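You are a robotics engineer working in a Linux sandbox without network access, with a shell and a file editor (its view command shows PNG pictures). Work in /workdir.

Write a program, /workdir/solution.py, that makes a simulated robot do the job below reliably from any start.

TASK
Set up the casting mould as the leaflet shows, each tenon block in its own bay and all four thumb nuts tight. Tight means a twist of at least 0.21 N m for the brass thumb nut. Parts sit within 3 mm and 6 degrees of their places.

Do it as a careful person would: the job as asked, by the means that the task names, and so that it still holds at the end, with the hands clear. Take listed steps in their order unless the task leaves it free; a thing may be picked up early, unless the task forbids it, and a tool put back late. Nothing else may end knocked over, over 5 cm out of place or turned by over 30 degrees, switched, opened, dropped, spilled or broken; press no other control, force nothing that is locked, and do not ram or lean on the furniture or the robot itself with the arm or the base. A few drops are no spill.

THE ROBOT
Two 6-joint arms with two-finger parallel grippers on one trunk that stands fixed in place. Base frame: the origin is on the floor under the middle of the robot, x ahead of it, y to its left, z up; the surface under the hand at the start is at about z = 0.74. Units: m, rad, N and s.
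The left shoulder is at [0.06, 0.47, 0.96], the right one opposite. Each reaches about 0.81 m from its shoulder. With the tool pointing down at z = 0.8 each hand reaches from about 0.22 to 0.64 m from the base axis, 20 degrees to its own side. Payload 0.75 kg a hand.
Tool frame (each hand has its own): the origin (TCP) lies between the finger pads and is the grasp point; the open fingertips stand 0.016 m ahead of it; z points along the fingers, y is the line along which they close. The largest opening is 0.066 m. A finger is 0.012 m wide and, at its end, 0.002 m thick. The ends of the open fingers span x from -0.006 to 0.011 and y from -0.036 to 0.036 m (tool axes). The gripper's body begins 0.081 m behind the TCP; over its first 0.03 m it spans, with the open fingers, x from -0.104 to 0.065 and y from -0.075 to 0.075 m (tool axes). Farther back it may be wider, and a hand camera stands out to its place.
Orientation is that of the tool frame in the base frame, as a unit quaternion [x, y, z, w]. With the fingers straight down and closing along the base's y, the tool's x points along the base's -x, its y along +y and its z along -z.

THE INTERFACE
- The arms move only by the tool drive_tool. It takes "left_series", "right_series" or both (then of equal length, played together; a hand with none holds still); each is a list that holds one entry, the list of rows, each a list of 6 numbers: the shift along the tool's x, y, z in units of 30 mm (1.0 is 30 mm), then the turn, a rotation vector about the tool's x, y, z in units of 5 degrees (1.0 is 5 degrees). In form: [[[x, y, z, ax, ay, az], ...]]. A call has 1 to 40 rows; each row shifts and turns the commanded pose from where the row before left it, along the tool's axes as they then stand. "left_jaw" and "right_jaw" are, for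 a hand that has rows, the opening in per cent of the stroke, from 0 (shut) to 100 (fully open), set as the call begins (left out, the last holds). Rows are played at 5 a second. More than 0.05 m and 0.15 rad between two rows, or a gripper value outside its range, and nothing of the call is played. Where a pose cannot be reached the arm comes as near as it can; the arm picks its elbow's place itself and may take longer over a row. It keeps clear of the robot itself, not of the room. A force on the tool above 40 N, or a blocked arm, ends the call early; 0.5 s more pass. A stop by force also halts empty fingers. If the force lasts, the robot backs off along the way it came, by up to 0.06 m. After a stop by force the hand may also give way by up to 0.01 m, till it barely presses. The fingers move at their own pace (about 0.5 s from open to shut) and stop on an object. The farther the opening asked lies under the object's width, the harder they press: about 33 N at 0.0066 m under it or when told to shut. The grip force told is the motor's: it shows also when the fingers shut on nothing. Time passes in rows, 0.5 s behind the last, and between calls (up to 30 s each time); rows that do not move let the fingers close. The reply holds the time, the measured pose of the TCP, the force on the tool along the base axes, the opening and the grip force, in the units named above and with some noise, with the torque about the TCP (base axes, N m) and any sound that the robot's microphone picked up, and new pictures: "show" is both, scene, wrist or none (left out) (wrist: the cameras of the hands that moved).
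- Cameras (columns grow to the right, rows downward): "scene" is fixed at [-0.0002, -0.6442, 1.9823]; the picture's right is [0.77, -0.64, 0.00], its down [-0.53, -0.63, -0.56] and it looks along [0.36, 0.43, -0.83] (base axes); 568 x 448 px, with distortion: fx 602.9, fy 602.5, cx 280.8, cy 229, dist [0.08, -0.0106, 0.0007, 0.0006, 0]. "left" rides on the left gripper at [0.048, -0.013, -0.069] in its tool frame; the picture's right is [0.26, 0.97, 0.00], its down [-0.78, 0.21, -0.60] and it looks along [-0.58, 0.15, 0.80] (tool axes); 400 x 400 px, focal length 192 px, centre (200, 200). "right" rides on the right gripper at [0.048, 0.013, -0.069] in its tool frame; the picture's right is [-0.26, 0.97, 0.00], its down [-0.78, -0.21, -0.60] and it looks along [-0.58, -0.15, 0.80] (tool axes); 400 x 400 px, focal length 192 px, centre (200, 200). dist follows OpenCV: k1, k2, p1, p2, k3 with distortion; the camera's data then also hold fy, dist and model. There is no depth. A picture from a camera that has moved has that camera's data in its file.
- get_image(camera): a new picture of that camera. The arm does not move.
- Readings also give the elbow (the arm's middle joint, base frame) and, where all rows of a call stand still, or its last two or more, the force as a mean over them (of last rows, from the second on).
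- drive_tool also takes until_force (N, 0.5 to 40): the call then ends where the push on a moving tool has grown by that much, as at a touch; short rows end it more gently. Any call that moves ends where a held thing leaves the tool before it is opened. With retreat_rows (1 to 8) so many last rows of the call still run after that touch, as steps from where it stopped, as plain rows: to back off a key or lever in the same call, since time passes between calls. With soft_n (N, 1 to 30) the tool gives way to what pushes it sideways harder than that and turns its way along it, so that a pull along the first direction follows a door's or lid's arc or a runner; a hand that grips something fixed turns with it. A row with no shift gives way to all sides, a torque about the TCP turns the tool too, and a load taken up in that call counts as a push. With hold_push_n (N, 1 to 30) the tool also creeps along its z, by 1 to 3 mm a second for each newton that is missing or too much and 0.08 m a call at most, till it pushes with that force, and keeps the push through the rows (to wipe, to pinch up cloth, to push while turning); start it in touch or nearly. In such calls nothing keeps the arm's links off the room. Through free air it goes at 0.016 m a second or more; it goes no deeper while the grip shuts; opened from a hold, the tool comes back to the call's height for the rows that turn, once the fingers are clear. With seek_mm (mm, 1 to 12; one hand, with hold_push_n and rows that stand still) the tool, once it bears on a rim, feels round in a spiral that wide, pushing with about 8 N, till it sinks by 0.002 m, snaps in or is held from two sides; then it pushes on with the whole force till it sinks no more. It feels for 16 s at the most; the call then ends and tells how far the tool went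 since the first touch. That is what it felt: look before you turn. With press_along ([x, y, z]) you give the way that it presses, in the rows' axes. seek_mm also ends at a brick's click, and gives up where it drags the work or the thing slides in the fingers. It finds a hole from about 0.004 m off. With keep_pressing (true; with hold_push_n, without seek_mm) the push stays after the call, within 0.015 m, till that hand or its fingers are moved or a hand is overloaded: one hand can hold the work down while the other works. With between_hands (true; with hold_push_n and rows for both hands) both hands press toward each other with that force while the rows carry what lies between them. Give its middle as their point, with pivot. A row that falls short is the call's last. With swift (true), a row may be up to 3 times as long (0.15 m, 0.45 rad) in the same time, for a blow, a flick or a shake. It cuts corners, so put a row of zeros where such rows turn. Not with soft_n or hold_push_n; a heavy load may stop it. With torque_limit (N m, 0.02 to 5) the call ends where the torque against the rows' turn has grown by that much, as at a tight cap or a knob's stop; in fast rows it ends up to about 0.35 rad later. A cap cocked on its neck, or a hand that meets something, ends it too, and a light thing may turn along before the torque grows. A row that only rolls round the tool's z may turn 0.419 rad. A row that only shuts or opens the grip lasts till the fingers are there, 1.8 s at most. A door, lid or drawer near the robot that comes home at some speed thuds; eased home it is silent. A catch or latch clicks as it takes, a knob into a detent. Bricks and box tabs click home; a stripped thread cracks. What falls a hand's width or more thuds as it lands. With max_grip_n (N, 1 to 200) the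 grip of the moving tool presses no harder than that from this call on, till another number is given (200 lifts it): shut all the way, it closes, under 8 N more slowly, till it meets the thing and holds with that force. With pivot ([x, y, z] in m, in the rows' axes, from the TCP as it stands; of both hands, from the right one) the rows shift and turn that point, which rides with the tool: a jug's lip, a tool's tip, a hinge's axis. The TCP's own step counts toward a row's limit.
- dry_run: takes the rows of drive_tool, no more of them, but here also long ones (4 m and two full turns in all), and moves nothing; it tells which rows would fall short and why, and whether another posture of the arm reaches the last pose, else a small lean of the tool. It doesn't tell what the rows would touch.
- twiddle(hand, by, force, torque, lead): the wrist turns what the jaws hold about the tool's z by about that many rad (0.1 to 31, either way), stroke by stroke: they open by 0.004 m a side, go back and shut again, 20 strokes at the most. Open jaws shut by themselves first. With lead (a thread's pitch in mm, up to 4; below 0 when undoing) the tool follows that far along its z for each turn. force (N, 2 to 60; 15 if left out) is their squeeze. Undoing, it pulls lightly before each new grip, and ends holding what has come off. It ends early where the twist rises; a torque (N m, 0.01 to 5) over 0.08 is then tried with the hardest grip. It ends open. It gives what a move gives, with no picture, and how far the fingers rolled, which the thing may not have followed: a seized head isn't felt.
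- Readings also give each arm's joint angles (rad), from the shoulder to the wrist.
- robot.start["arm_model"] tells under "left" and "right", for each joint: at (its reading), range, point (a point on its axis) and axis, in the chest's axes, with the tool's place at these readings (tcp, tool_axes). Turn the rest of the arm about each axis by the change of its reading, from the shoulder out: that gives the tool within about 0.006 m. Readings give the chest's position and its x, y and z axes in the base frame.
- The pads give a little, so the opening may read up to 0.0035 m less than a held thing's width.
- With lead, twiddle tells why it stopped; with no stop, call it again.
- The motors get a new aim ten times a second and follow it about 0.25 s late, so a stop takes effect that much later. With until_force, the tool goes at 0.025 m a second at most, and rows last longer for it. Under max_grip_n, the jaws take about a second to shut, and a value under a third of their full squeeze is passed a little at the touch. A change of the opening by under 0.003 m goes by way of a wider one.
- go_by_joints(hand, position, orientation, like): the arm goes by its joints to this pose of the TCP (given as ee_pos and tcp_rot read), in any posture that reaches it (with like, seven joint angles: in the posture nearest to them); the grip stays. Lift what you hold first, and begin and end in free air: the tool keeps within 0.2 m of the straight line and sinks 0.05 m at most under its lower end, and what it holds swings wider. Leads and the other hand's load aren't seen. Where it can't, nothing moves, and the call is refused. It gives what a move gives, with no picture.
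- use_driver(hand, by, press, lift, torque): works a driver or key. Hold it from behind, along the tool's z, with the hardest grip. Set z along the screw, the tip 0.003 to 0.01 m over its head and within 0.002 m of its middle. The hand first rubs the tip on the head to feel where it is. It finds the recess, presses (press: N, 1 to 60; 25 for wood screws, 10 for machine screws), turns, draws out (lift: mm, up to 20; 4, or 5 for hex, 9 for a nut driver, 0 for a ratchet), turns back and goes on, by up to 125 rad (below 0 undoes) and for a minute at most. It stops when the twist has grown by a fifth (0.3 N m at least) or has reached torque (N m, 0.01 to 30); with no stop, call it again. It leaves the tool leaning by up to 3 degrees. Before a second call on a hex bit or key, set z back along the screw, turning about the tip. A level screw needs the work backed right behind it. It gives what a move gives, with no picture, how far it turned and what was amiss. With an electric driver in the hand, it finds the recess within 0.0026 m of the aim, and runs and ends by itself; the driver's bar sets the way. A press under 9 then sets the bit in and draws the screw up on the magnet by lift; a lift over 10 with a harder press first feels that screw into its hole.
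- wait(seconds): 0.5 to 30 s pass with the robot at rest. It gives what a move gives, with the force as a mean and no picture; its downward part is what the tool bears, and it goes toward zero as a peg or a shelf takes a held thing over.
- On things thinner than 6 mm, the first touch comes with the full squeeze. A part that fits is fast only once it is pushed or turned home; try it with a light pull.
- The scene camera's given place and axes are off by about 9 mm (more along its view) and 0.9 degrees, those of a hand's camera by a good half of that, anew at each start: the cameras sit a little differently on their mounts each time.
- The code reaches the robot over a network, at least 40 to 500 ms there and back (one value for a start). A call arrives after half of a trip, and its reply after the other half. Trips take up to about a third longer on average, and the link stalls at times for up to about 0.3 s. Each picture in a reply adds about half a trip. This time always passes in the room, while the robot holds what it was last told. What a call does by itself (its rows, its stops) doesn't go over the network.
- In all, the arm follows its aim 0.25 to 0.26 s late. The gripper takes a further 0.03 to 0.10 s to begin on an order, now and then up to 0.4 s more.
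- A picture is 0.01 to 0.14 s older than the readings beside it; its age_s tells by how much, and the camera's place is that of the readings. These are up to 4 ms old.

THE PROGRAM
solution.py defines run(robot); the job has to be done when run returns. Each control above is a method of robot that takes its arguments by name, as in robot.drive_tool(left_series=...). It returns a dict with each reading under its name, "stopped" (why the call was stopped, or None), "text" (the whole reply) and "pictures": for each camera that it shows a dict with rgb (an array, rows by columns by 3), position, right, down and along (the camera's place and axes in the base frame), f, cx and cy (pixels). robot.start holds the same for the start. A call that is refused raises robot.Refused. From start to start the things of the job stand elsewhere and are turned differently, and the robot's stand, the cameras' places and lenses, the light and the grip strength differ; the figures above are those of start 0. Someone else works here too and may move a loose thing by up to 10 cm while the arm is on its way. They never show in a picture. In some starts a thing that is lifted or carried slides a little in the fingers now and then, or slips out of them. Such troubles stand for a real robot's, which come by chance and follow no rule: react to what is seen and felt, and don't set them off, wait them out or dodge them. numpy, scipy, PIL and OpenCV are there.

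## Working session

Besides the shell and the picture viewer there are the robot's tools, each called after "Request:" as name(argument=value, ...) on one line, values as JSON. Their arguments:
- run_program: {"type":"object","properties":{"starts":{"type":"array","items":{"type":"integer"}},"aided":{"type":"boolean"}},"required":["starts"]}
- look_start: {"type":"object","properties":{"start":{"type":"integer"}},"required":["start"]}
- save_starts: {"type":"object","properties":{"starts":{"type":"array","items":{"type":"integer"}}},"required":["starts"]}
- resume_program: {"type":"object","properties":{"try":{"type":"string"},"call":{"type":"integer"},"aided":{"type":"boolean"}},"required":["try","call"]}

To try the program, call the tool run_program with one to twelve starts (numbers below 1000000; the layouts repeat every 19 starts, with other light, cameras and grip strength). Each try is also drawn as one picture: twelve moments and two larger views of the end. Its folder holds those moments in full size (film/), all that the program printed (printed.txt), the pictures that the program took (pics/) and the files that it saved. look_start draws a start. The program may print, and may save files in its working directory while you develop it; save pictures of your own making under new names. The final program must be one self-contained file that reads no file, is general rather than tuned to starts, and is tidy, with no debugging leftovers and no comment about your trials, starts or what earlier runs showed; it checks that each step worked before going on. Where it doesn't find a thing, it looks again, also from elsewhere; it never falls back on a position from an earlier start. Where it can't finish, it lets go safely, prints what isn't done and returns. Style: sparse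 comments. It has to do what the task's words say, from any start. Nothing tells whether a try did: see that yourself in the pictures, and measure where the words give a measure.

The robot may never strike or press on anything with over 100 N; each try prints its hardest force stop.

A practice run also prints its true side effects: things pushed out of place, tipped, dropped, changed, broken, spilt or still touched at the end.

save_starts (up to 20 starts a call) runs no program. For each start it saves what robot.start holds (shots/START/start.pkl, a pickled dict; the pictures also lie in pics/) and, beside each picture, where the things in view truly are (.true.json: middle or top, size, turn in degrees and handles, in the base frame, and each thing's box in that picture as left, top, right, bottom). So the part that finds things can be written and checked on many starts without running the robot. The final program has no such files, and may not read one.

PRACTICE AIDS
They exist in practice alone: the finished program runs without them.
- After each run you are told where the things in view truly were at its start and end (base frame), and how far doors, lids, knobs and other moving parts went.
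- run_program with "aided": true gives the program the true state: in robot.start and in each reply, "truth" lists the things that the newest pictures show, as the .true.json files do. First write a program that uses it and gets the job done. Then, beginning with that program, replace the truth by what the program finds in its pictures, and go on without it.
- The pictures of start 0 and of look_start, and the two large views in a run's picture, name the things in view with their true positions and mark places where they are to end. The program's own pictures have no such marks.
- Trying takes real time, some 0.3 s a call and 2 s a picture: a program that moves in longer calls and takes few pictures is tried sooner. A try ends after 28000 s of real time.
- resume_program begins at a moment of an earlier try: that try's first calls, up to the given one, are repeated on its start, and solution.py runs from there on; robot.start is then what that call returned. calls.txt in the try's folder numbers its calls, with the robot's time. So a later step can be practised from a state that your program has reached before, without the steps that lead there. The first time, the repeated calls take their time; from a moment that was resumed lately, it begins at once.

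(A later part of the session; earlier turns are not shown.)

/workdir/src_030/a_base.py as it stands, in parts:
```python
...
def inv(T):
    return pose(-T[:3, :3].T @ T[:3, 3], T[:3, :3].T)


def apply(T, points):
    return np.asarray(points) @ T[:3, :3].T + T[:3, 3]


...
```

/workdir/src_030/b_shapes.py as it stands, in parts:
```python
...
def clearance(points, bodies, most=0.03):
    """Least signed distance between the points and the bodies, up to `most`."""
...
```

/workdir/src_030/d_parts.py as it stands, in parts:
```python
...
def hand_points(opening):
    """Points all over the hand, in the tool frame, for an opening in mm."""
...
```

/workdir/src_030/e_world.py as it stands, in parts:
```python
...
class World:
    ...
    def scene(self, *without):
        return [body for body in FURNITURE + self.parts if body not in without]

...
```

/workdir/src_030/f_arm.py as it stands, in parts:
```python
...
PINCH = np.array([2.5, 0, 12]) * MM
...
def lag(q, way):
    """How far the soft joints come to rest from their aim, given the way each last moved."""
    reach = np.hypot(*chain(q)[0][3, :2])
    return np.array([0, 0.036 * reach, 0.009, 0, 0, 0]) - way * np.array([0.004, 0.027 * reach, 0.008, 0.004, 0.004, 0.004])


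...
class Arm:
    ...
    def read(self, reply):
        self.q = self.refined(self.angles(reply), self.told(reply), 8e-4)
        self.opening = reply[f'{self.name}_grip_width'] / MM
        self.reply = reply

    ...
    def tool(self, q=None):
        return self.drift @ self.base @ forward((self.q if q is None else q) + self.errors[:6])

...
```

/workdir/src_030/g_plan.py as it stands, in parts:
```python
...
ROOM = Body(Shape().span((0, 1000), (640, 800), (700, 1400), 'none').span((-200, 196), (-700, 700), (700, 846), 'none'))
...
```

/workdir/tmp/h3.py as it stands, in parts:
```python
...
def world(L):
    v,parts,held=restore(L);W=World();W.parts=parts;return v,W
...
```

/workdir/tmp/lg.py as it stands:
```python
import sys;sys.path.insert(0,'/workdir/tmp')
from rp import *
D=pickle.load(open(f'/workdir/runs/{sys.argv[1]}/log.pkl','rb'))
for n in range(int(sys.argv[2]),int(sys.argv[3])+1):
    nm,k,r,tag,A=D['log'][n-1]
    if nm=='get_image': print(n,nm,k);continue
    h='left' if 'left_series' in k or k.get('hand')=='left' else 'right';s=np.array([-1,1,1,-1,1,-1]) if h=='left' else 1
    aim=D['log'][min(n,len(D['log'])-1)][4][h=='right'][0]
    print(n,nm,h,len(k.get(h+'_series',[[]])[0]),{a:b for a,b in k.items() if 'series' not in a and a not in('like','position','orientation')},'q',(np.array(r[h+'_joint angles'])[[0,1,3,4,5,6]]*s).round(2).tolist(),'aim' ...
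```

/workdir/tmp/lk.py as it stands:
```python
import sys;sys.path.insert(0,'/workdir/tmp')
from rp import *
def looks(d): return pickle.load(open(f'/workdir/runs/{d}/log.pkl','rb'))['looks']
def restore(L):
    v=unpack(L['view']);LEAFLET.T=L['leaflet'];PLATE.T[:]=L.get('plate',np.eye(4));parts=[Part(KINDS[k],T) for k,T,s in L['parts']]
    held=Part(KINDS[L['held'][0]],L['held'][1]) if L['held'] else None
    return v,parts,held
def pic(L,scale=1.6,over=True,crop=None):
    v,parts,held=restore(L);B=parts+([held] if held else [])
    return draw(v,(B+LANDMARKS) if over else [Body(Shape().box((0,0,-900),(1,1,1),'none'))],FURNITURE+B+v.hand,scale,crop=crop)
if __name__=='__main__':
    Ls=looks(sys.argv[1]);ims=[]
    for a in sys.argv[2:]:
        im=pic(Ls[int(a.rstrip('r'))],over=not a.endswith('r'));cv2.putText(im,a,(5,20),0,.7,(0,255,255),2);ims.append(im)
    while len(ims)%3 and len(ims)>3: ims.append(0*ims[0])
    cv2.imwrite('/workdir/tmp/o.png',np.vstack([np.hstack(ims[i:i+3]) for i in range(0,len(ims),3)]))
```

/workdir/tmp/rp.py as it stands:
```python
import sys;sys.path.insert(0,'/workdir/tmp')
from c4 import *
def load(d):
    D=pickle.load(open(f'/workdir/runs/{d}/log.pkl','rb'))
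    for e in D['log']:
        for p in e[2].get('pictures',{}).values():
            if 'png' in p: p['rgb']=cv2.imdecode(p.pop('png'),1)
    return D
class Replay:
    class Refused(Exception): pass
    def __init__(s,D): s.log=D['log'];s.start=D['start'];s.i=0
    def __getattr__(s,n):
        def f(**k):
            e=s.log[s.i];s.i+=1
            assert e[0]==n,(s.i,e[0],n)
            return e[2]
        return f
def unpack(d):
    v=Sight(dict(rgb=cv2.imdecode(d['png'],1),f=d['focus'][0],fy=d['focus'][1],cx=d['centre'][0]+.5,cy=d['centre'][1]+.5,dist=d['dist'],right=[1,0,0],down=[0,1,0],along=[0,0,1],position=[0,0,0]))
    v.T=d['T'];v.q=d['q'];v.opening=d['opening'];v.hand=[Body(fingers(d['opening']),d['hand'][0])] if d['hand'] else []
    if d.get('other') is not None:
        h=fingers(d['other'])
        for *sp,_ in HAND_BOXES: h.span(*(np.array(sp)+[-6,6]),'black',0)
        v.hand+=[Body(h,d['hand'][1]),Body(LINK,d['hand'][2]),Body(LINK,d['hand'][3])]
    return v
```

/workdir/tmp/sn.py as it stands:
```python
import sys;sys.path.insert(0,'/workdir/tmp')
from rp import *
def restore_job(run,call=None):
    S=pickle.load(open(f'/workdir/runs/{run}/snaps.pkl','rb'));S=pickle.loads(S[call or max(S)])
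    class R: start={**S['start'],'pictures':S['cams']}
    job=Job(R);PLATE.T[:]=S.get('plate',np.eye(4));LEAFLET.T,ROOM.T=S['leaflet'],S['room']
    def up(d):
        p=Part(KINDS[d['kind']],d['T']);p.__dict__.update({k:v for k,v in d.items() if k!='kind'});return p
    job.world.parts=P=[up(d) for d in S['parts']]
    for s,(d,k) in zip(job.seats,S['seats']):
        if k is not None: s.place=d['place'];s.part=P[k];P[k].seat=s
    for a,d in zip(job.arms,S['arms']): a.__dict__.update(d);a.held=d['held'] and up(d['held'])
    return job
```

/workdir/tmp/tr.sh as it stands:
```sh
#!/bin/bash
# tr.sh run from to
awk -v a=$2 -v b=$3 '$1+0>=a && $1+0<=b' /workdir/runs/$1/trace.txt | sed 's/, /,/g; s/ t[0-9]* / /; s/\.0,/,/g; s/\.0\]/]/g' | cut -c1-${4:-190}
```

```bash
cd /workdir && export OPENBLAS_NUM_THREADS=1; tmp/tr.sh 030_start36 30 70 150; python3 tmp/lg.py 030_start36 33 45 | cut -c1-170;  tmp/tr.sh 030_start40 30 90 150 | grep -v look
```

```text
31  look#0 cam [0.42] dr [0.5] pl [0,0,0]
31  confirm True fit0.58 [0.2,0.3,-0][-0,-0,-0]
35  land [1.8,1.3,0.8]
45 TROUBLE the fingers did not get down round the blue tenon block
45 recover
49  look#1 cam [0.63] dr [0.1] pl [-0.4,0.2,0.1]
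52  look#2 cam [0.59] dr [0.2] pl [-0.4,0.6,0]
52 SNAP blue tenon block at (46,47) mm on the plate
52 plan blue tenon block [196,-299,4] tilt0 right c7.0 lean40 [-0,0,7] stop
54  look#3 cam [0.43] dr [0.3] pl [-0.4,0.6,0]
54  confirm True fit0.55 [-0,-0.1,0.1][-0.1,0,0.2]
57  land [1.8,0.3]
67 TROUBLE the fingers did not get down round the blue tenon block
67 recover
33 drive_tool right 6 {} q [0.38, 1.15, 0.72, -0.53, 0.7, -2.37] aim [0.38, 1.14, 0.72, -0.54, 0.69, -2.36] F [-17.3, -7.8, 4.6] w 0.0498 None | 
34 drive_tool right 6 {} q [0.38, 1.14, 0.74, -0.54, 0.69, -2.36] aim [0.38, 1.13, 0.72, -0.54, 0.69, -2.35] F [-9.7, -4.5, 4.6] w 0.0498 None | 
35 drive_tool right 6 {} q [0.38, 1.15, 0.73, -0.54, 0.7, -2.36] aim [0.38, 1.13, 0.72, -0.54, 0.69, -2.35] F [-21.3, -8.4, 5.4] w 0.0498 None | 
36 drive_tool right 6 {} q [0.38, 1.18, 0.71, -0.56, 0.67, -2.33] aim [0.38, 1.17, 0.71, -0.56, 0.66, -2.33] F [-9.6, -3.7, 5.9] w 0.0498 None | 
37 drive_tool right 2 {} q [0.38, 1.18, 0.71, -0.56, 0.67, -2.34] aim [0.38, 1.18, 0.71, -0.56, 0.66, -2.33] F [-17.8, -7.0, 9.6] w 0.0498 None | 
38 drive_tool right 4 {} q [0.38, 1.14, 0.74, -0.52, 0.69, -2.37] aim [0.38, 1.1, 0.74, -0.53, 0.7, -2.36] F [22.9, 8.7, -9.4] w 0.0498 None | 
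39 drive_tool right 6 {} q [0.38, 1.14, 0.74, -0.53, 0.69, -2.35] aim [0.38, 1.13, 0.73, -0.53, 0.69, -2.35] F [-21.1, -8.6, 6.0] w 0.0498 None | 
40 drive_tool right 6 {} q [0.38, 1.17, 0.73, -0.56, 0.66, -2.33] aim [0.38, 1.17, 0.71, -0.55, 0.66, -2.33] F [-15.2, -6.8, 8.2] w 0.0498 None | 
41 drive_tool right 2 {} q [0.38, 1.18, 0.73, -0.56, 0.66, -2.33] aim [0.38, 1.18, 0.71, -0.55, 0.66, -2.33] F [-17.3, -7.5, 10.0] w 0.05 None | 
42 drive_tool right 5 {} q [0.38, 1.14, 0.75, -0.52, 0.69, -2.36] aim [0.38, 1.1, 0.74, -0.52, 0.7, -2.36] F [25.0, 9.6, -9.8] w 0.0497 None | 
43 drive_tool right 6 {} q [0.38, 1.14, 0.74, -0.52, 0.7, -2.36] aim [0.38, 1.13, 0.72, -0.53, 0.69, -2.36] F [-19.5, -7.8, 6.4] w 0.0497 None | 
44 drive_tool right 6 {} q [0.38, 1.18, 0.72, -0.55, 0.67, -2.35] aim [0.38, 1.18, 0.71, -0.54, 0.67, -2.33] F [-17.0, -7.1, 9.4] w 0.0497 None | 
45 drive_tool right 2 {} q [0.38, 1.18, 0.72, -0.55, 0.67, -2.34] aim [0.38, 1.18, 0.71, -0.55, 0.66, -2.33] F [-16.6, -6.5, 10.9] w 0.0497 None | 
31  confirm True fit0.35 [3.5,-1.3,0][0,0,1]
34  land [2.3,1.2]
44 TROUBLE the fingers did not get down round the blue tenon block
44 recover
51 SNAP blue tenon block at (46,47) mm on the plate
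51 plan blue tenon block [210,-297,4] tilt0 right c17.4 lean43 [-0,9,14] stop
53  confirm True fit0.42 [-0.1,-0.3,0.1][-0,0.1,-0.2]
58  land [4.2,1.7,1.7,1.6]
64 TROUBLE the fingers did not get down round the blue tenon block
64 recover
71 SNAP blue tenon block at (46,47) mm on the plate
71 plan blue tenon block [210,-297,4] tilt0 right c17.4 lean46 [-0,7,14] stop
73  confirm True fit0.49 [-4,4.2,-0.6][0,0,0.7]
76  land [3.1,0.8]
80  taken [0,3.1,1.3][-10.8,0.3,-1.7]
80 put down
84  land [3.4,0.8]
88 SNAP blue tenon block at (46,47) mm on the plate
88 plan blue tenon block [-225,-289,4] tilt90 right c3.4 lean40 [0,0,-0] stop
90  confirm True fit0.39 [-2.1,1.7,0.3][0,0,4.4]
```

```bash
cd /workdir/tmp && export OPENBLAS_NUM_THREADS=1; cat > pp.py <<'E'
from sn import *
np.set_printoptions(suppress=True,linewidth=200,precision=1)
run,a,b=sys.argv[1],int(sys.argv[2]),int(sys.argv[3])
S=pickle.load(open(f'/workdir/runs/{run}/snaps.pkl','rb'));job=restore_job(run,max(k for k in S if k<=a))
D=pickle.load(open(f'/workdir/runs/{run}/log.pkl','rb'));L=D['log']
for n in range(a,b+1):
    nm,k,r,tag,A=L[n-1]
    if nm=='get_image':
        lk=[l for l in D['looks'] if l['call']>=n and l['arm']==k['camera']][0];arm=job.arms[k['camera']=='right'];arm.errors=L[lk['call']][4][k['camera']=='right'][1];arm.drift=np.eye(4);arm.drift=lk['tool']@inv(arm.tool(lk['view']['q']));print(n,'look');continue
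    h='left' if 'left_series' in k or k.get('hand')=='left' else 'right';arm=job.arms[h=='right'];arm.read(r);aim=L[min(n,len(L)-1)][4][h=='right'][0]
    T=arm.tool();sc=[b for b in job.world.scene() if not isinstance(b,Part)]+[ROOM]
    P=hand_points(int(arm.opening));near=P[:,2]>-.035
    print(n,h[0],len(k.get(h+'_series',[[]])[0]),'pinch',apply(T,PINCH)*1e3,'aim',apply(arm.tool(aim+lag(aim,0)),PINCH)*1e3,'lean%.0f'%np.degrees(np.arccos(-T[2,2])),'w%.1f'%arm.opening,'F',np.array(r[h+'_wrist_force']),'clr',np.array([clearance(apply(T,P[near]),sc),clearance(apply(T,P[~near]),sc)])*1e3,r['stopped'] or '')
E
python3 pp.py 030_start36 31 45; python3 lk.py 030_start36 0 0r 3
```

```text
31 look
32 r 1 pinch [ 194.6 -296.5   53.5] aim [ 194.6 -296.    47.8] lean40 w49.8 F [-19.   -6.7   3.9] clr [30. 30.] 
33 r 6 pinch [ 196.3 -300.4   29.8] aim [ 196.2 -301.8   23.8] lean40 w49.8 F [-17.3  -7.8   4.6] clr [17.2 30. ] 
34 r 6 pinch [ 196.3 -299.2   33.4] aim [ 195.4 -300.3   25.1] lean40 w49.8 F [-9.7 -4.5  4.6] clr [20.2 30. ] 
35 r 6 pinch [ 195.2 -299.3   29.7] aim [ 195.  -300.1   24. ] lean40 w49.8 F [-21.3  -8.4   5.4] clr [16.7 30. ] 
36 r 6 pinch [ 197.1 -299.    14.7] aim [ 194.8 -300.2    3.8] lean41 w49.8 F [-9.6 -3.7  5.9] clr [ 5.2 20. ] 
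37 r 2 pinch [ 197.8 -298.7   14. ] aim [ 194.7 -300.2   -0. ] lean41 w49.8 F [-17.8  -7.    9.6] clr [ 5.7 18.8] 
38 r 4 pinch [ 192.3 -300.5   24.9] aim [ 193.9 -299.7   36.9] lean39 w49.8 F [22.9  8.7 -9.4] clr [11.3 30. ] 
39 r 6 pinch [ 194.5 -300.6   27.9] aim [ 193.8 -300.2   22.5] lean40 w49.8 F [-21.1  -8.6   6. ] clr [14.6 30. ] 
40 r 6 pinch [ 196.3 -300.8   15. ] aim [ 193.6 -300.2    2.3] lean41 w49.8 F [-15.2  -6.8   8.2] clr [ 4.8 20.5] 
41 r 2 pinch [ 197.5 -300.4   14.3] aim [ 193.5 -300.2   -1.7] lean41 w50.0 F [-17.3  -7.5  10. ] clr [ 5.3 19.3] 
42 r 5 pinch [ 191.5 -300.9   24. ] aim [ 192.9 -298.8   35.2] lean39 w49.7 F [25.   9.6 -9.8] clr [ 9.9 30. ] 
43 r 6 pinch [ 192.  -297.7   26.2] aim [ 192.8 -299.3   20.8] lean39 w49.7 F [-19.5  -7.8   6.4] clr [11.9 30. ] 
44 r 6 pinch [ 195.6 -297.4   15.2] aim [ 192.6 -299.4    0.6] lean40 w49.7 F [-17.   -7.1   9.4] clr [ 4.7 21.1] 
45 r 2 pinch [ 196.9 -297.7   14.6] aim [ 192.5 -299.5   -3.4] lean41 w49.7 F [-16.6  -6.5  10.9] clr [ 5.3 20. ] 
```

View /workdir/tmp/o.png

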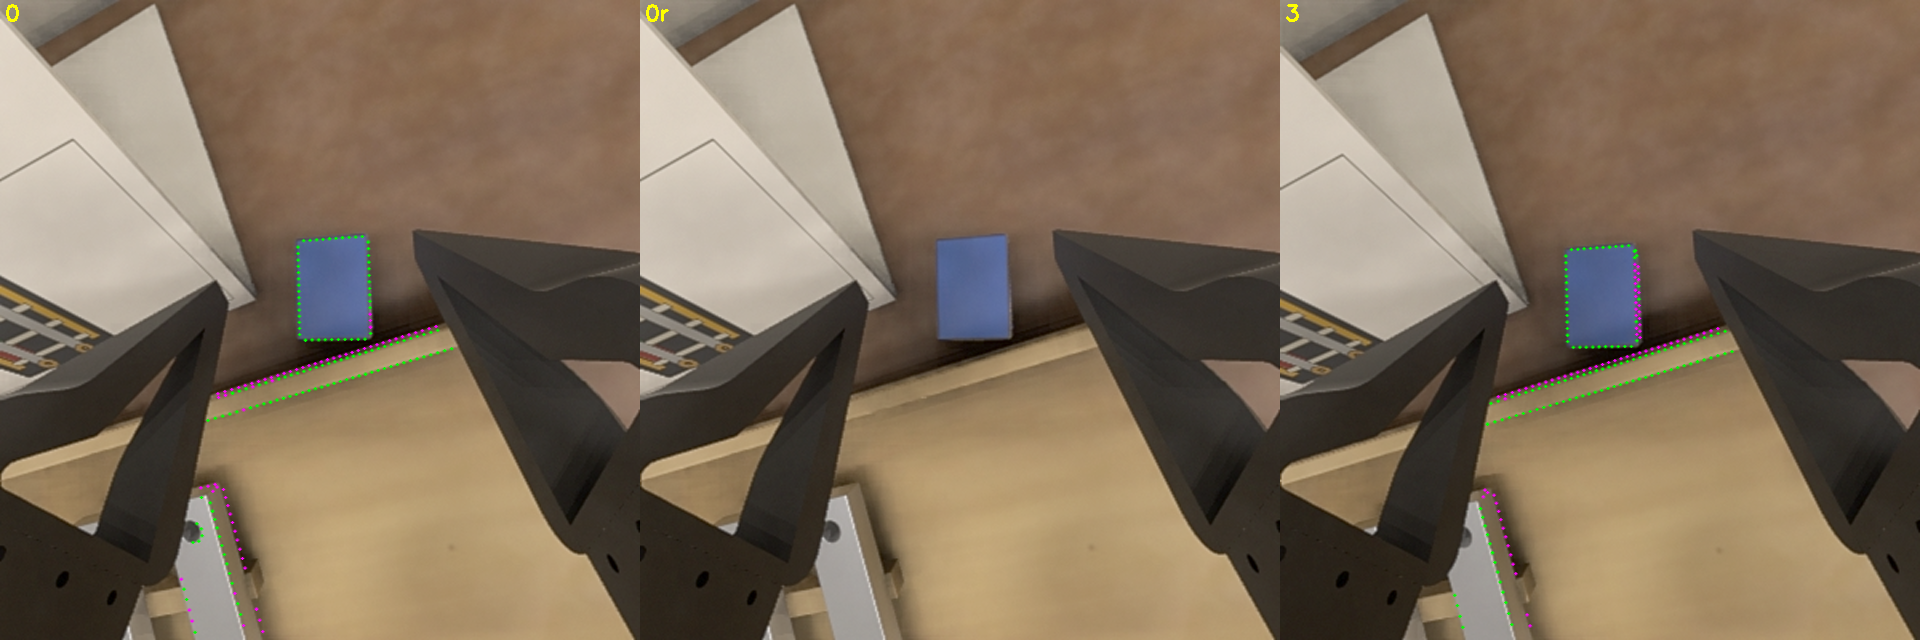

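```bash
cd /workdir/tmp && export OPENBLAS_NUM_THREADS=1; ./tr.sh 030_start34 745 824 150 | grep -v "look#.*\]$" | head -30; python3 pp.py 030_start34 752 762;  python3 pp.py 030_start34 794 803; ./tr.sh 030_start40 362 432 170 | grep -v "look#.*\]$"; python3 pp.py 030_start40 386 395
```

```text
746   turn 24 26 tw0.05 Mz0.03 F[7,-5,0] w28.5 g11 end [-0.1,0.9,-0.1] back [0.2,1,0.3]
747   gap 1.35 [0.5,-0.2]
749   turn 21 26 tw0.00 Mz-0.02 F[8,-6,1] w28.7 g12 end [-0.2,0.5,1] back [0.4,-0.1,0.2]
750   gap 0.91 [0.6,-0.1]
751 SNAP thumb nut at (-96,-42) mm on the plate
751 plan thumb nut [184,-277,-4] tilt0 right c19.5 lean35 [4,5,8] stop
753  confirm True fit0.51 [0.3,0.1,-0.2][-0,0,-0]
756  land [1.8,1.1]
762 TROUBLE the fingers did not get down round the thumb nut
762 recover
769 SNAP thumb nut at (-96,-42) mm on the plate
769 plan thumb nut [184,-277,-4] tilt0 right c18.6 lean32 [3,5,10] stop
771  confirm True fit0.51 [0,0.1,-0.1][-0,0,-0]
776  land [2.3,2.4,1.6,2]
786 TROUBLE the fingers did not get down round the thumb nut
786 recover
793 SNAP thumb nut at (-96,-42) mm on the plate
793 plan thumb nut [184,-277,-4] tilt0 right c19.6 lean34 [2,4,9] stop
795  confirm True fit0.53 [-0.3,0.1,-0.7][-0,0,-0]
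799  land [2.5,1.7,1.2]
803 TROUBLE the fingers did not close on the thumb nut
803 recover
810 SNAP thumb nut at (-96,-42) mm on the plate
810 plan thumb nut [184,-277,-5] tilt0 right c20.4 lean40 [2,2,5] stop
812  confirm False fit0.53 [0,0,0][0,0,0]
812 TROUBLE no thumb nut is found within reach
812 recover
817 SNAP thumb nut at (-96,-42) mm on the plate
817 TROUBLE no thumb nut is found within reach
817 recover
752 r 27 pinch [ 189.8 -272.7   45.1] aim [ 189.7 -274.6   41.6] lean35 w65.9 F [-17.6 -10.6   4.3] clr [28.6 30. ] 
753 look
754 r 1 pinch [ 189.9 -272.9   45.7] aim [ 189.4 -274.5   41.8] lean35 w42.0 F [-21.4 -11.9   3.4] clr [29.2 30. ] 
755 r 6 pinch [ 192.2 -275.6   12.9] aim [ 192.2 -279.7    7.3] lean35 w42.0 F [-14.9  -9.2   4.6] clr [ 6. 21.] 
756 r 6 pinch [ 190.1 -277.    15.1] aim [ 191.  -280.9    9.2] lean35 w42.0 F [-15.2  -9.4   5.6] clr [ 6.2 23.9] 
757 r 3 pinch [ 193.1 -276.9    9.2] aim [ 191.  -280.9   -1.8] lean35 w42.0 F [-17.8 -11.    8. ] clr [ 3.3 17.1] 
758 r 2 pinch [ 194.5 -276.7    8.5] aim [ 190.9 -280.9   -5.8] lean36 w42.0 F [-17.  -10.    9.1] clr [ 3.9 15.6] 
759 r 3 pinch [ 189.2 -280.1   11.3] aim [ 189.4 -279.9   21.6] lean35 w41.7 F [23.5 13.  -8.1] clr [ 2.8 21.7] 
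760 r 6 pinch [ 188.3 -276.8   12.5] aim [ 189.3 -280.9    6.9] lean34 w41.9 F [-21.8 -12.2   4.4] clr [ 3.4 23.1] 
761 r 3 pinch [ 192.2 -276.8    9.8] aim [ 189.2 -280.9   -4.2] lean35 w41.8 F [-14.4  -8.7   9.6] clr [ 3.2 18.2] 
762 r 2 pinch [ 194.2 -276.6    8.7] aim [ 189.2 -281.    -8.2] lean36 w41.8 F [-16.7 -10.4  10.1] clr [ 3.9 16.1] 
794 r 10 pinch [ 188.9 -275.8   46.4] aim [ 190.4 -279.4   42.6] lean33 w65.9 F [-23.  -11.9   3.2] clr [29.6 30. ] 
795 look
796 r 1 pinch [ 189.9 -276.2   45.4] aim [ 191.  -279.5   41.4] lean33 w47.1 F [-21.8 -10.2   3. ] clr [29.6 30. ] 
797 r 6 pinch [ 188.8 -273.8   11.8] aim [ 189.7 -279.3    6.2] lean33 w47.1 F [-14.2  -5.5   4.6] clr [ 4.7 14.2] 
798 r 6 pinch [ 189.7 -277.4   14.2] aim [ 189.6 -281.7    8.2] lean34 w47.1 F [-4.1 -2.   3.4] clr [ 7.  16.3] 
799 r 6 pinch [ 189.3 -275.8   15.9] aim [ 189.  -281.1    8. ] lean34 w47.1 F [-7.6 -3.4  4.8] clr [ 7.9 17.7] 
800 r 3 pinch [ 188.5 -276.2    5.2] aim [ 188.9 -281.    -1.3] lean34 w47.1 F [-19.1  -9.2   5.1] clr [-0.1  7.9] 
801 r 1 pinch [ 189.2 -276.1    4.7] aim [ 188.9 -281.    -2.2] lean34 w47.1 F [-19.6 -10.3   4.9] clr [0.1 7.2] 
802 r 3 pinch [ 191.5 -277.3    6. ] aim [ 188.9 -281.    -2.2] lean34 w0.1 F [-1.  -0.3  3.7] clr [ 2.3 13.3] 
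803 r 2 pinch [ 191.4 -278.5    4.4] aim [ 188.9 -281.    -2.2] lean34 w46.7 F [8.7 3.9 2.1] clr [0.6 6.2] 
362  look#88 cam [0.39,0.48] dr [0.3,0.1] pl [0,-0.3,-0.2] held[0.61,0.61,0.61][0.65,0.65,0.65] [-0.2,0,0.1][0.1,-0.4,0.3] at [0.9,41.6,69.8] w23.5
362   in [35.8,35.8,36.6,36.6]
367  SEATED clamp bar at (0,42) mm on the plate [0.57,0.57][0.63,0.64] 
367 SNAP clamp bar at (0,-42) mm on the plate
367 plan clamp bar [67,-399,-6] tilt0 right c6.1 lean7 [60,-0,3] stop
369  confirm True fit0.68 [0.3,-0,-0.3][0,-0.1,0.1]
374  land [4,1.3,1.7,3.1]
378 TROUBLE the clamp bar has slipped out of the fingers
378 recover
384 SNAP clamp bar at (0,-42) mm on the plate
384 plan clamp bar [57,-399,-6] tilt0 right c4.0 lean12 [60,-0,3] stop
386  confirm True fit0.75 [11.4,2.1,0.2][-0,-0,-0.3]
386 plan clamp bar [69,-397,-6] tilt0 right c18.7 lean17 [1,0,6] stop
388  confirm True fit0.75 [0.3,0,-0.1][-0,0.1,-0]
391  land [2,1.2]
395 TROUBLE the fingers did not close on the clamp bar
395 recover
401 SNAP clamp bar at (0,-42) mm on the plate
401 plan clamp bar [69,-397,-6] tilt0 right c18.8 lean17 [-0,0,6] stop
403  confirm True fit0.71 [3.3,3.2,-0.2][-0,-0,2.2]
408  land [3.9,1.9,1.8,1.3]
411 TROUBLE the fingers did not close on the clamp bar
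411 recover
418 SNAP clamp bar at (0,-42) mm on the plate
418 plan clamp bar [72,-394,-6] tilt0 right c19.0 lean16 [2,0,6] stop
420  confirm True fit0.74 [6.1,2.2,0.2][0.1,-0,-0.1]
425  land [3.2,1.4,1.3,0.6]
428 TROUBLE the fingers did not close on the clamp bar
428 recover
386 look
387 r 5 pinch [  68.8 -399.    42.9] aim [  69.3 -398.3   51.3] lean17 w65.7 F [21.3  6.4 -7. ] clr [30. 30.] 
388 look
389 r 1 pinch [  67.2 -399.2   43.6] aim [  69.4 -397.9   51.5] lean17 w45.1 F [15.1  4.2 -4.5] clr [30. 30.] 
390 r 6 pinch [  71.1 -398.3    8.2] aim [  70.5 -398.2    3. ] lean17 w45.1 F [-13.8  -3.4   4.9] clr [ 9.2 30. ] 
391 r 6 pinch [  69.3 -397.8   10. ] aim [  69.2 -396.8    4.1] lean16 w45.1 F [-12.1  -4.2   3.9] clr [11.1 30. ] 
392 r 3 pinch [  69.1 -397.8    0.9] aim [  69.5 -396.7   -4.6] lean16 w45.1 F [-15.8  -4.8   4.1] clr [ 2.1 30. ] 
393 r 1 pinch [  69.9 -397.7    0.7] aim [  69.5 -396.7   -5.4] lean16 w45.1 F [-11.2  -3.5   4. ] clr [ 1.9 30. ] 
394 r 3 pinch [  75.2 -406.8    1.5] aim [  69.5 -396.7   -5.4] lean16 w0.0 F [-7.5 -3.7  3.4] clr [ 8.8 30. ] 
395 r 2 pinch [  72.1 -395.8    0.7] aim [  69.5 -396.7   -5.4] lean16 w44.5 F [-3.  -1.1  1.9] clr [ 2. 30.] 
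```

```bash
cd /workdir/tmp && export OPENBLAS_NUM_THREADS=1; sed -n 1,60p ../src/d_parts.py; ./tr.sh 030_start35 350 425 170 | grep -v "look#.*\]$"; grep -h "^369 \|^388 " ../runs/030_start40/trace.txt | grep look; grep -h "^753 " ../runs/030_start34/trace.txt | grep look;  grep -h "^35[5-9] " ../runs/030_start35/trace.txt | grep look
```

```text
# ---------------------------------------------------------------- the mould and its parts
# The working frame has its origin on the tray under the middle of the base plate as it first lies, with its axes.

TABLE_Z, TRAY_HEIGHT = -12 * MM, 0.752
PLATE_TOP, RECESS_FLOOR, WALL_TOP, STUD_TOP = 22, 17, 64, 100
# Heights of a nut's middle where it rests on the start of the thread, and where it bears on its washer.
NUT_START, NUT_DOWN = 100.3, 92.6
STUDS = [(x, y) for x in (96, -96) for y in (42, -42)]
SLOTS = (69, 23, -23, -69)
RACK_Y, BAY_RACK, END_RACK, BAR_RACK = 255, (-98, -53, -8, 37), (86, 133), (-149, -205)
LEAFLET_LEAN = rot_y(30 * DEG)


def furniture():
    plate = Shape().span((-112, 112), (-108, 108), (0, PLATE_TOP), 'plate')
    for y in (-83, 83):
        plate.recess((0, y), PLATE_TOP, (167.2, 17.2))
    for x in (-46, 0, 46):
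        plate.recess((x, 47), PLATE_TOP, (34, 47))
    studs = [Shape().cylinder(xy, (PLATE_TOP, PLATE_TOP + 4), 15.5, 'steel', 0.4)
             .cylinder(xy, (PLATE_TOP, 76), 7.4, 'shank', 1, (0, 1))
             .cylinder(xy, (76, STUD_TOP - 0.5), 7.4, 'steel', 1, (0, 1)) for xy in STUDS]
    tray = Shape().span((-125, 165.3), (-380, 380), (-12, 0), 'tray')
    tray.span((156.7, 165.3), (-380, 380), (0, 20.2), 'tray')
    clips, rails = Shape(), Shape()
    for x, thickness in [(x, 10) for x in BAY_RACK] + [(x, 16) for x in END_RACK]:
        for side, along in itertools.product((-1, 1), (-55, 55)):
            clips.box((x + side * (thickness / 2 + 3.5), RACK_Y + along, 5), (5, 16, 10), 'tray', 0)
    for x in (-45, 75):
        rails.span((x - 6, x + 6), (-222, -132), (0, 10), 'tray', 0)
    leaflet = Shape().box(LEAFLET_LEAN @ [1, 0, 149], (2, 421, 298), 'paper', 1, LEAFLET_LEAN)
    leaflet.box(LEAFLET_LEAN @ [22, 0, 160], (40, 410, 240), 'paper', 0, LEAFLET_LEAN)
    leaflet.span((5, 190), (-210, 210), (-5, -1), 'paper', 0)
    table = Shape().span((-420, 400), (-740, 600), (-60, -12), 'table', 0)
    mould = np.eye(4)
    return [Body(shape) for shape in (table, tray, leaflet, clips, rails)] + [Body(shape, mould) for shape in [plate] + studs]


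FURNITURE = furniture()
TABLE, TRAY, LEAFLET, CLIPS, RAILS, PLATE, *STUD_BODIES = FURNITURE
LEAFLET.T = pose((0.2, 0, -7 * MM))
LANDMARKS = [TRAY, PLATE] + STUD_BODIES


class Kind:
    """A sort of part. Its x is the long side and its z points up in the mould; sizes are in mm.

    `turns` leave it looking the same, `rests` are the other ways in which it can lie, and a round part has a
    `profile` of radius and height, from the top down."""

    def __init__(self, name, count, hue, size, shape, turns, rests, profile=None):
        self.name, self.count, self.hue, self.shape, self.is_round = name, count, hue, shape, profile is not None
        self.half = np.array(size) * MM / 2
        self.quarter = np.sort(self.half)[1:].prod()
        self.turns, self.rests = [pose(R=R) for R in turns], [np.eye(3)] + rests
        if self.is_round:
            profile = np.array(profile) * MM
            self.skin, self.normals, self.areas = self.round_skin(profile)
            self.rim = np.array([(r * np.cos(a), r * np.sin(a), z) for a in np.arange(0, 360, 15) * DEG for r, z in profile])
        else:
350  look#95 cam [0.54,0.51] dr [0.2,0.2] pl [0.2,0.3,-0] held[0.64,0.64,0.65][0.69,0.69,0.69] [-0.1,-0,0.1][0,-0,0] at [1,41.4,69.1] w23.6
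350   in [36.8,36.7,37.2,37.1]
355  SEATED clamp bar at (0,42) mm on the plate [0.63,0.64][0.68,0.7] 
355 SNAP clamp bar at (0,-42) mm on the plate
355 plan clamp bar [-142,-127,-6] tilt0 right c19.0 lean16 [-0,-0,6] stop
357  confirm True fit0.66 [0.5,0.2,-0.2][0,0,-0]
361  land [3.5,1.9,0.5]
365 TROUBLE the fingers did not close on the clamp bar
365 recover
371 SNAP clamp bar at (0,-42) mm on the plate
371 plan clamp bar [-142,-127,-6] tilt0 right c19.3 lean16 [4,0,6] stop
373  confirm True fit0.68 [5.4,4.9,2.9][0.5,-0.4,-0]
378  land [2.4,2.1,2.2,0.6]
382 TROUBLE the fingers did not close on the clamp bar
382 recover
388 SNAP clamp bar at (0,-42) mm on the plate
388 plan clamp bar [-136,-119,-4] tilt5 right c17.5 lean18 [0,-0,5] stop
390  confirm True fit0.55 [2.6,6.7,-4.7][-0.5,-1.1,0.1]
390 plan clamp bar [-133,-113,-9] tilt6 right c21.6 lean20 [14,-0,7] stop
392  confirm True fit0.64 [-3.7,-3.6,7][0.4,-1.9,0.2]
395  land [3.4,0.8]
399 TROUBLE the fingers did not close on the clamp bar
399 recover
405 SNAP clamp bar at (0,-42) mm on the plate
405 plan clamp bar [-149,-105,-6] tilt0 right c1.9 lean10 [-45,0,3] direct
407  confirm True fit0.66 [-0.4,-0.9,-0][0.1,0,-0.5]
412  land [2.5,2.1,3.4,1.6]
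416  look#110 cam [0.44] dr [0.2] pl [3.8,2.4,0.5] held[0.65,0.65,0.65][0.67,0.67,0.68] [1.1,0.2,-0.2][0.1,-0.3,0.2] at [-151,-111,34] w23.4
416  taken [1.7,0.2,0.4][0.1,-0.1,0.2]
416 insert clamp bar at (0,-42) mm on the plate
418  watch 2 [-107,167,257]
420  look#111 cam [0.33,0.45] dr [3.1,1.8] pl [0.8,1.6,0.2] held[0.56,0.56,0.57][0.56,0.56,0.56] [-0.1,0,0.9][0.1,0.1,-0.2] at [0.7,-40.5,125.5] w23.4
420   sunk [-20.3,-20.1,-18.8,-18.7]
423  land [2,2.7,2.3]
424   peck 1 [0.1,-3.8,-8.5][0.3,-0.5,0]
369 t707  look#92 cam [0.53] dr [0.4] pl [0.1, -0.3, -0.1]
388 t753  look#96 cam [0.54] dr [0.2] pl [0.1, 0.4, 0.1]
753 t1590  look#219 cam [0.38] dr [0.4] pl [1.8, 0.4, -0.5]
355 t728  look#97 cam [0.6, 0.5] dr [0.5, 0.2] pl [0.1, 0.2, 0.0]
357 t748  look#99 cam [0.47] dr [0.5] pl [0.9, 0.7, -0.0]
```

```bash
cd /workdir/tmp && export OPENBLAS_NUM_THREADS=1; cat > lk3.py <<'E'
from lk import *
ims=[]
for a in sys.argv[1:]:
    run,n=a.split(':');im=pic(looks(run)[int(n.rstrip('r'))],1.3,over=not n.endswith('r'));cv2.putText(im,a[-9:],(5,20),0,.7,(0,255,255),2);ims.append(im)
while len(ims)%3 and len(ims)>3: ims.append(0*ims[0])
cv2.imwrite('/workdir/tmp/o.png',np.vstack([np.hstack(ims[i:i+3]) for i in range(0,len(ims),3)]))
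E
python3 lk3.py 030_start40:92 030_start34:219 030_start35:99; python3 pp.py 030_start40 369 377
```

```text
369 look
370 r 1 pinch [ 127.8 -402.7   40.5] aim [ 126.2 -403.5   34.7] lean7 w32.0 F [3.3 1.9 2.2] clr [30. 30.] 
371 r 6 pinch [ 127.1 -403.9    4.7] aim [ 123.9 -404.6   -3. ] lean7 w32.0 F [6.8 2.2 1.5] clr [ 6.1 30. ] 
372 r 6 pinch [ 126.3 -400.8    9.7] aim [ 124.4 -401.     1.1] lean7 w32.0 F [-5.3 -1.2  3.7] clr [ 8.3 30. ] 
373 r 6 pinch [ 129.  -400.7   10.7] aim [ 125.  -400.8    0.7] lean7 w32.0 F [3.7 1.1 4.3] clr [ 9.2 30. ] 
374 r 6 pinch [ 124.8 -400.6    5.6] aim [ 124.5 -400.6    0.1] lean7 w32.0 F [-21.7  -6.8   3.9] clr [ 4.4 30. ] 
375 r 4 pinch [ 126.9 -399.9   -3. ] aim [ 125.3 -400.3  -10.6] lean7 w32.0 F [-11.   -3.1   3.7] clr [ 0.5 30. ] 
376 r 3 pinch [ 127.9 -399.9   -2.9] aim [ 125.3 -400.3  -10.6] lean7 w23.9 F [11.4  3.4  4. ] clr [ 3.5 30. ] 
377 r 5 pinch [ 129.  -400.    45.1] aim [ 132.9 -398.    58.3] lean7 w0.0 F [ 1.   0.8 -6.8] clr [30. 30.] 
```

View /workdir/tmp/o.png

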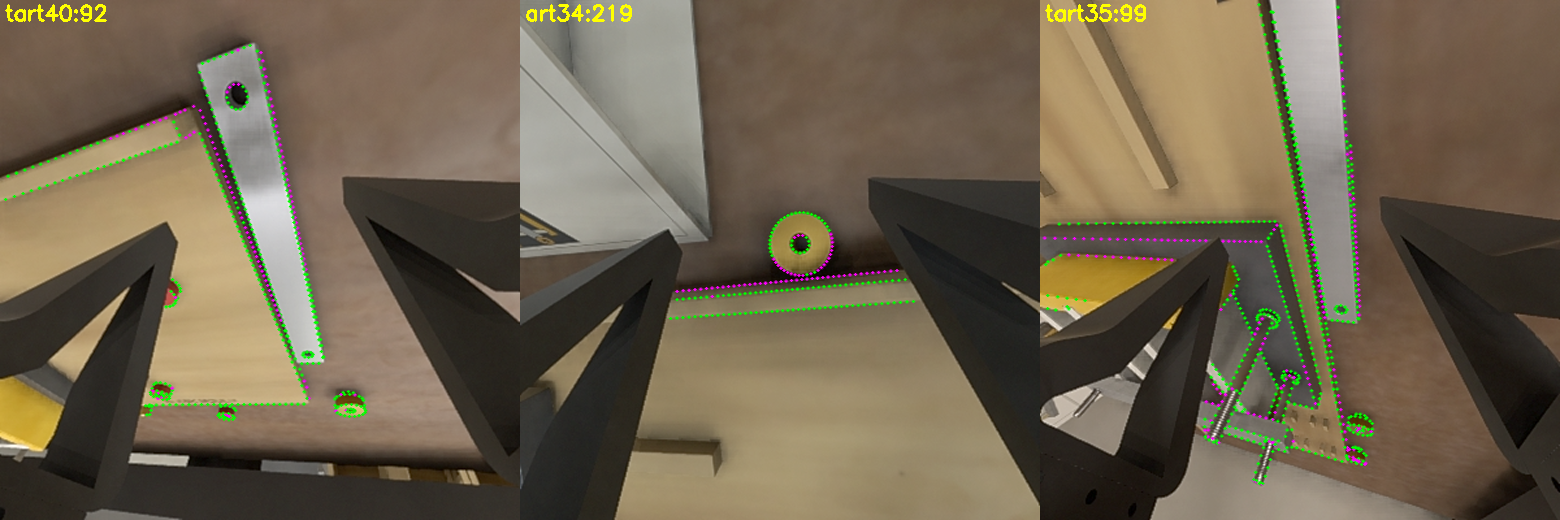

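```bash
cd /workdir/tmp && export OPENBLAS_NUM_THREADS=1; ./tr.sh 030_start32 290 345 175 | grep -v "land" | sed 's/cam.*held/held/' | head -50;  echo; ./tr.sh 030_start32 640 680 175 | sed 's/cam.*held/held/' | head -24
```

```text
291  look#73 cam [0.41] dr [0.2] pl [0.1,-0.5,-0.3]
291  confirm True fit0.48 [-0.2,0.6,-0][0,-0,-0.1]
300  look#74 held[0.64,0.64,0.64][0.71,0.71,0.71] [-1.3,-1.8,-0.1][0.2,-0.6,-0.5] at [9.2,-149.1,47.2] w23.4
300  taken [-1.1,1.9,-0.6][-6.8,-0.7,-0.5]
300 insert clamp bar at (0,42) mm on the plate
302  watch 2 [-22,-134,265]
304  look#75 held[0.63,0.63,0.63][0.69,0.69,0.69] [1.4,-0.3,-0.8][0.5,0.3,0.3] at [-1.1,40.7,124.1] w23.4
304   sunk [-18.7,-18.9,-17.3,-17.6]
307   peck 1 [0.8,-0,0.8][-0.5,-1.1,-0.3]
309  look#77 held[0.63,0.63,0.63][0.69,0.69,0.69] [-0.3,-0,0.4][0,-0.8,-0.1] at [-0.5,38.8,105.8] w23.4
309   sunk [0.6,0.9,-0.5,-0.2]
312  look#79 held[0.65,0.65,0.65][0.7,0.7,0.7] [-0.1,0,0.1][-0,-0,-0] at [-1.7,36.9,111.8] w23.4
314   peck 2 [0.9,-0.6,0.6][-0.6,-1.2,-0.3]
316  look#81 held[0.63,0.63,0.63][0.68,0.68,0.68] [-0.4,-0.1,0.3][0,-0.9,-0.1] at [-0.4,37.8,105.8] w23.4
316   sunk [0.8,1,-0.5,-0.3]
319  look#83 held[0.63,0.63,0.63][0.69,0.69,0.69] [-0,0,0.1][0,0.2,-0] at [-2.6,35.7,110.5] w23.4
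321   peck 3 [0.4,-0.6,0.6][-0.5,-0.9,-0.5]
323  look#85 held[0.63,0.63,0.63][0.68,0.69,0.69] [-0.1,-0,0.1][-0.1,-0.6,0] at [-1,38,105.8] w23.4
323   sunk [0.7,1,-0.6,-0.3]
326  look#87 held[0.65,0.65,0.65][0.7,0.71,0.71] [-0.1,0,0.1][0,0.1,0] at [-2.6,35.4,111.4] w23.4
328   peck 0 [0.5,-0.5,0.6][-0.5,-1.2,-0.1]
330  look#89 held[0.64,0.64,0.64][0.69,0.69,0.69] [-0.5,-0,0.3][0,-0.9,-0.1] at [-0.7,38.1,105.6] w23.4
330   sunk [1,1.2,-0.4,-0.1]
333  look#91 held[0.65,0.65,0.65][0.7,0.7,0.7] [0.2,-0,-0.1][0,0.2,0] at [-3.3,35.6,111.1] w23.4
335   peck 1 [0.4,-0.1,0.4][-0.5,-1,-0.1]
337  look#93 held[0.63,0.63,0.63][0.69,0.69,0.68] [-0.4,0.1,0.3][-0.1,-0.8,0] at [-0.4,38.2,105.6] w23.4
337   sunk [1,1.2,-0.3,-0.1]
340  look#95 held[0.65,0.65,0.66][0.7,0.71,0.71] [-0,0,0][0.1,0.1,0] at [-2.2,35.5,111.7] w23.4
343   peck 2 [1.3,-0.6,0.4][-0.6,-1,-0]
345  look#97 held[0.64,0.64,0.64][0.69,0.69,0.69] [-0.3,0.1,0.2][-0.1,-0.7,0.1] at [0.5,37.7,105.5] w23.4
345   sunk [1.2,1.5,-0.4,-0.2]

642  look#229 held[0.51,0.5,0.5][0.67,0.67,0.67] [-0.1,-0,0][-0,0,0] at [96.4,41.9,92] w20.6
645  look#231 held[0.44,0.44,0.45][0.74,0.74,0.74] [-0.1,0.1,0.6][-0.1,-0.6,0] at [96.2,41.8,82] w20.6
645   in [22.5,22.4,22.7,22.5]
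650  look#233 cam [0.54,0.48] dr [0.7,0.1] pl [0,-0.1,0]
650  SEATED washer at (96,42) mm on the plate [0.49,0.5][0.83,0.84] 
650 SNAP washer at (96,-42) mm on the plate
650 plan washer [-63,-388,-1] tilt41 right c1.9 lean25 [-0,-0,3] direct
652  look#235 cam [0.56] dr [0.3] pl [0,-0.1,0]
652  confirm True fit0.68 [0,-0.6,-1][-1.7,0.1,-0]
655  land [3.8,0.7]
659  look#236 held[0.75,0.76,0.76][1.2,1.22,1.22] [-0.1,-0.2,0.5][0,0.5,0] at [-63.7,-389.8,41] w20.6
659  taken [-0.1,-0.2,0][0.4,0.5,-0.1]
659 insert washer at (96,-42) mm on the plate
660  watch 2 [26,71,195]
662  look#237 held[0.65,0.66,0.67][1,1.02,1.03] [1,0.4,-2.3][0,-1.5,0] at [96.8,-42.6,127.2] w20.6
662   sunk [-22.9,-22.8,-22.7,-22.6]
662 TROUBLE the washer cannot be put in as it is held
662 recover
663  look#239 held[0.71,0.72,0.75][1.15,1.16,1.19] [-0.5,-0.1,1][0,0.3,0.1] at [97.1,-42.1,126.3] w20.6
663 put down
665  look#240 held[0.54,0.55,0.59][1.03,1.03,1.06] [-0,-0.1,-0][-0,-0.1,-0] at [-185.1,-119.7,23.5] w20.6
667  land [2.6,0.8]
673  look#241 cam [0.56] dr [0.2] pl [-0.2,0.5,-0]
676  look#242 cam [0.45] dr [0.2] pl [-0.1,0.6,-0.2]
```

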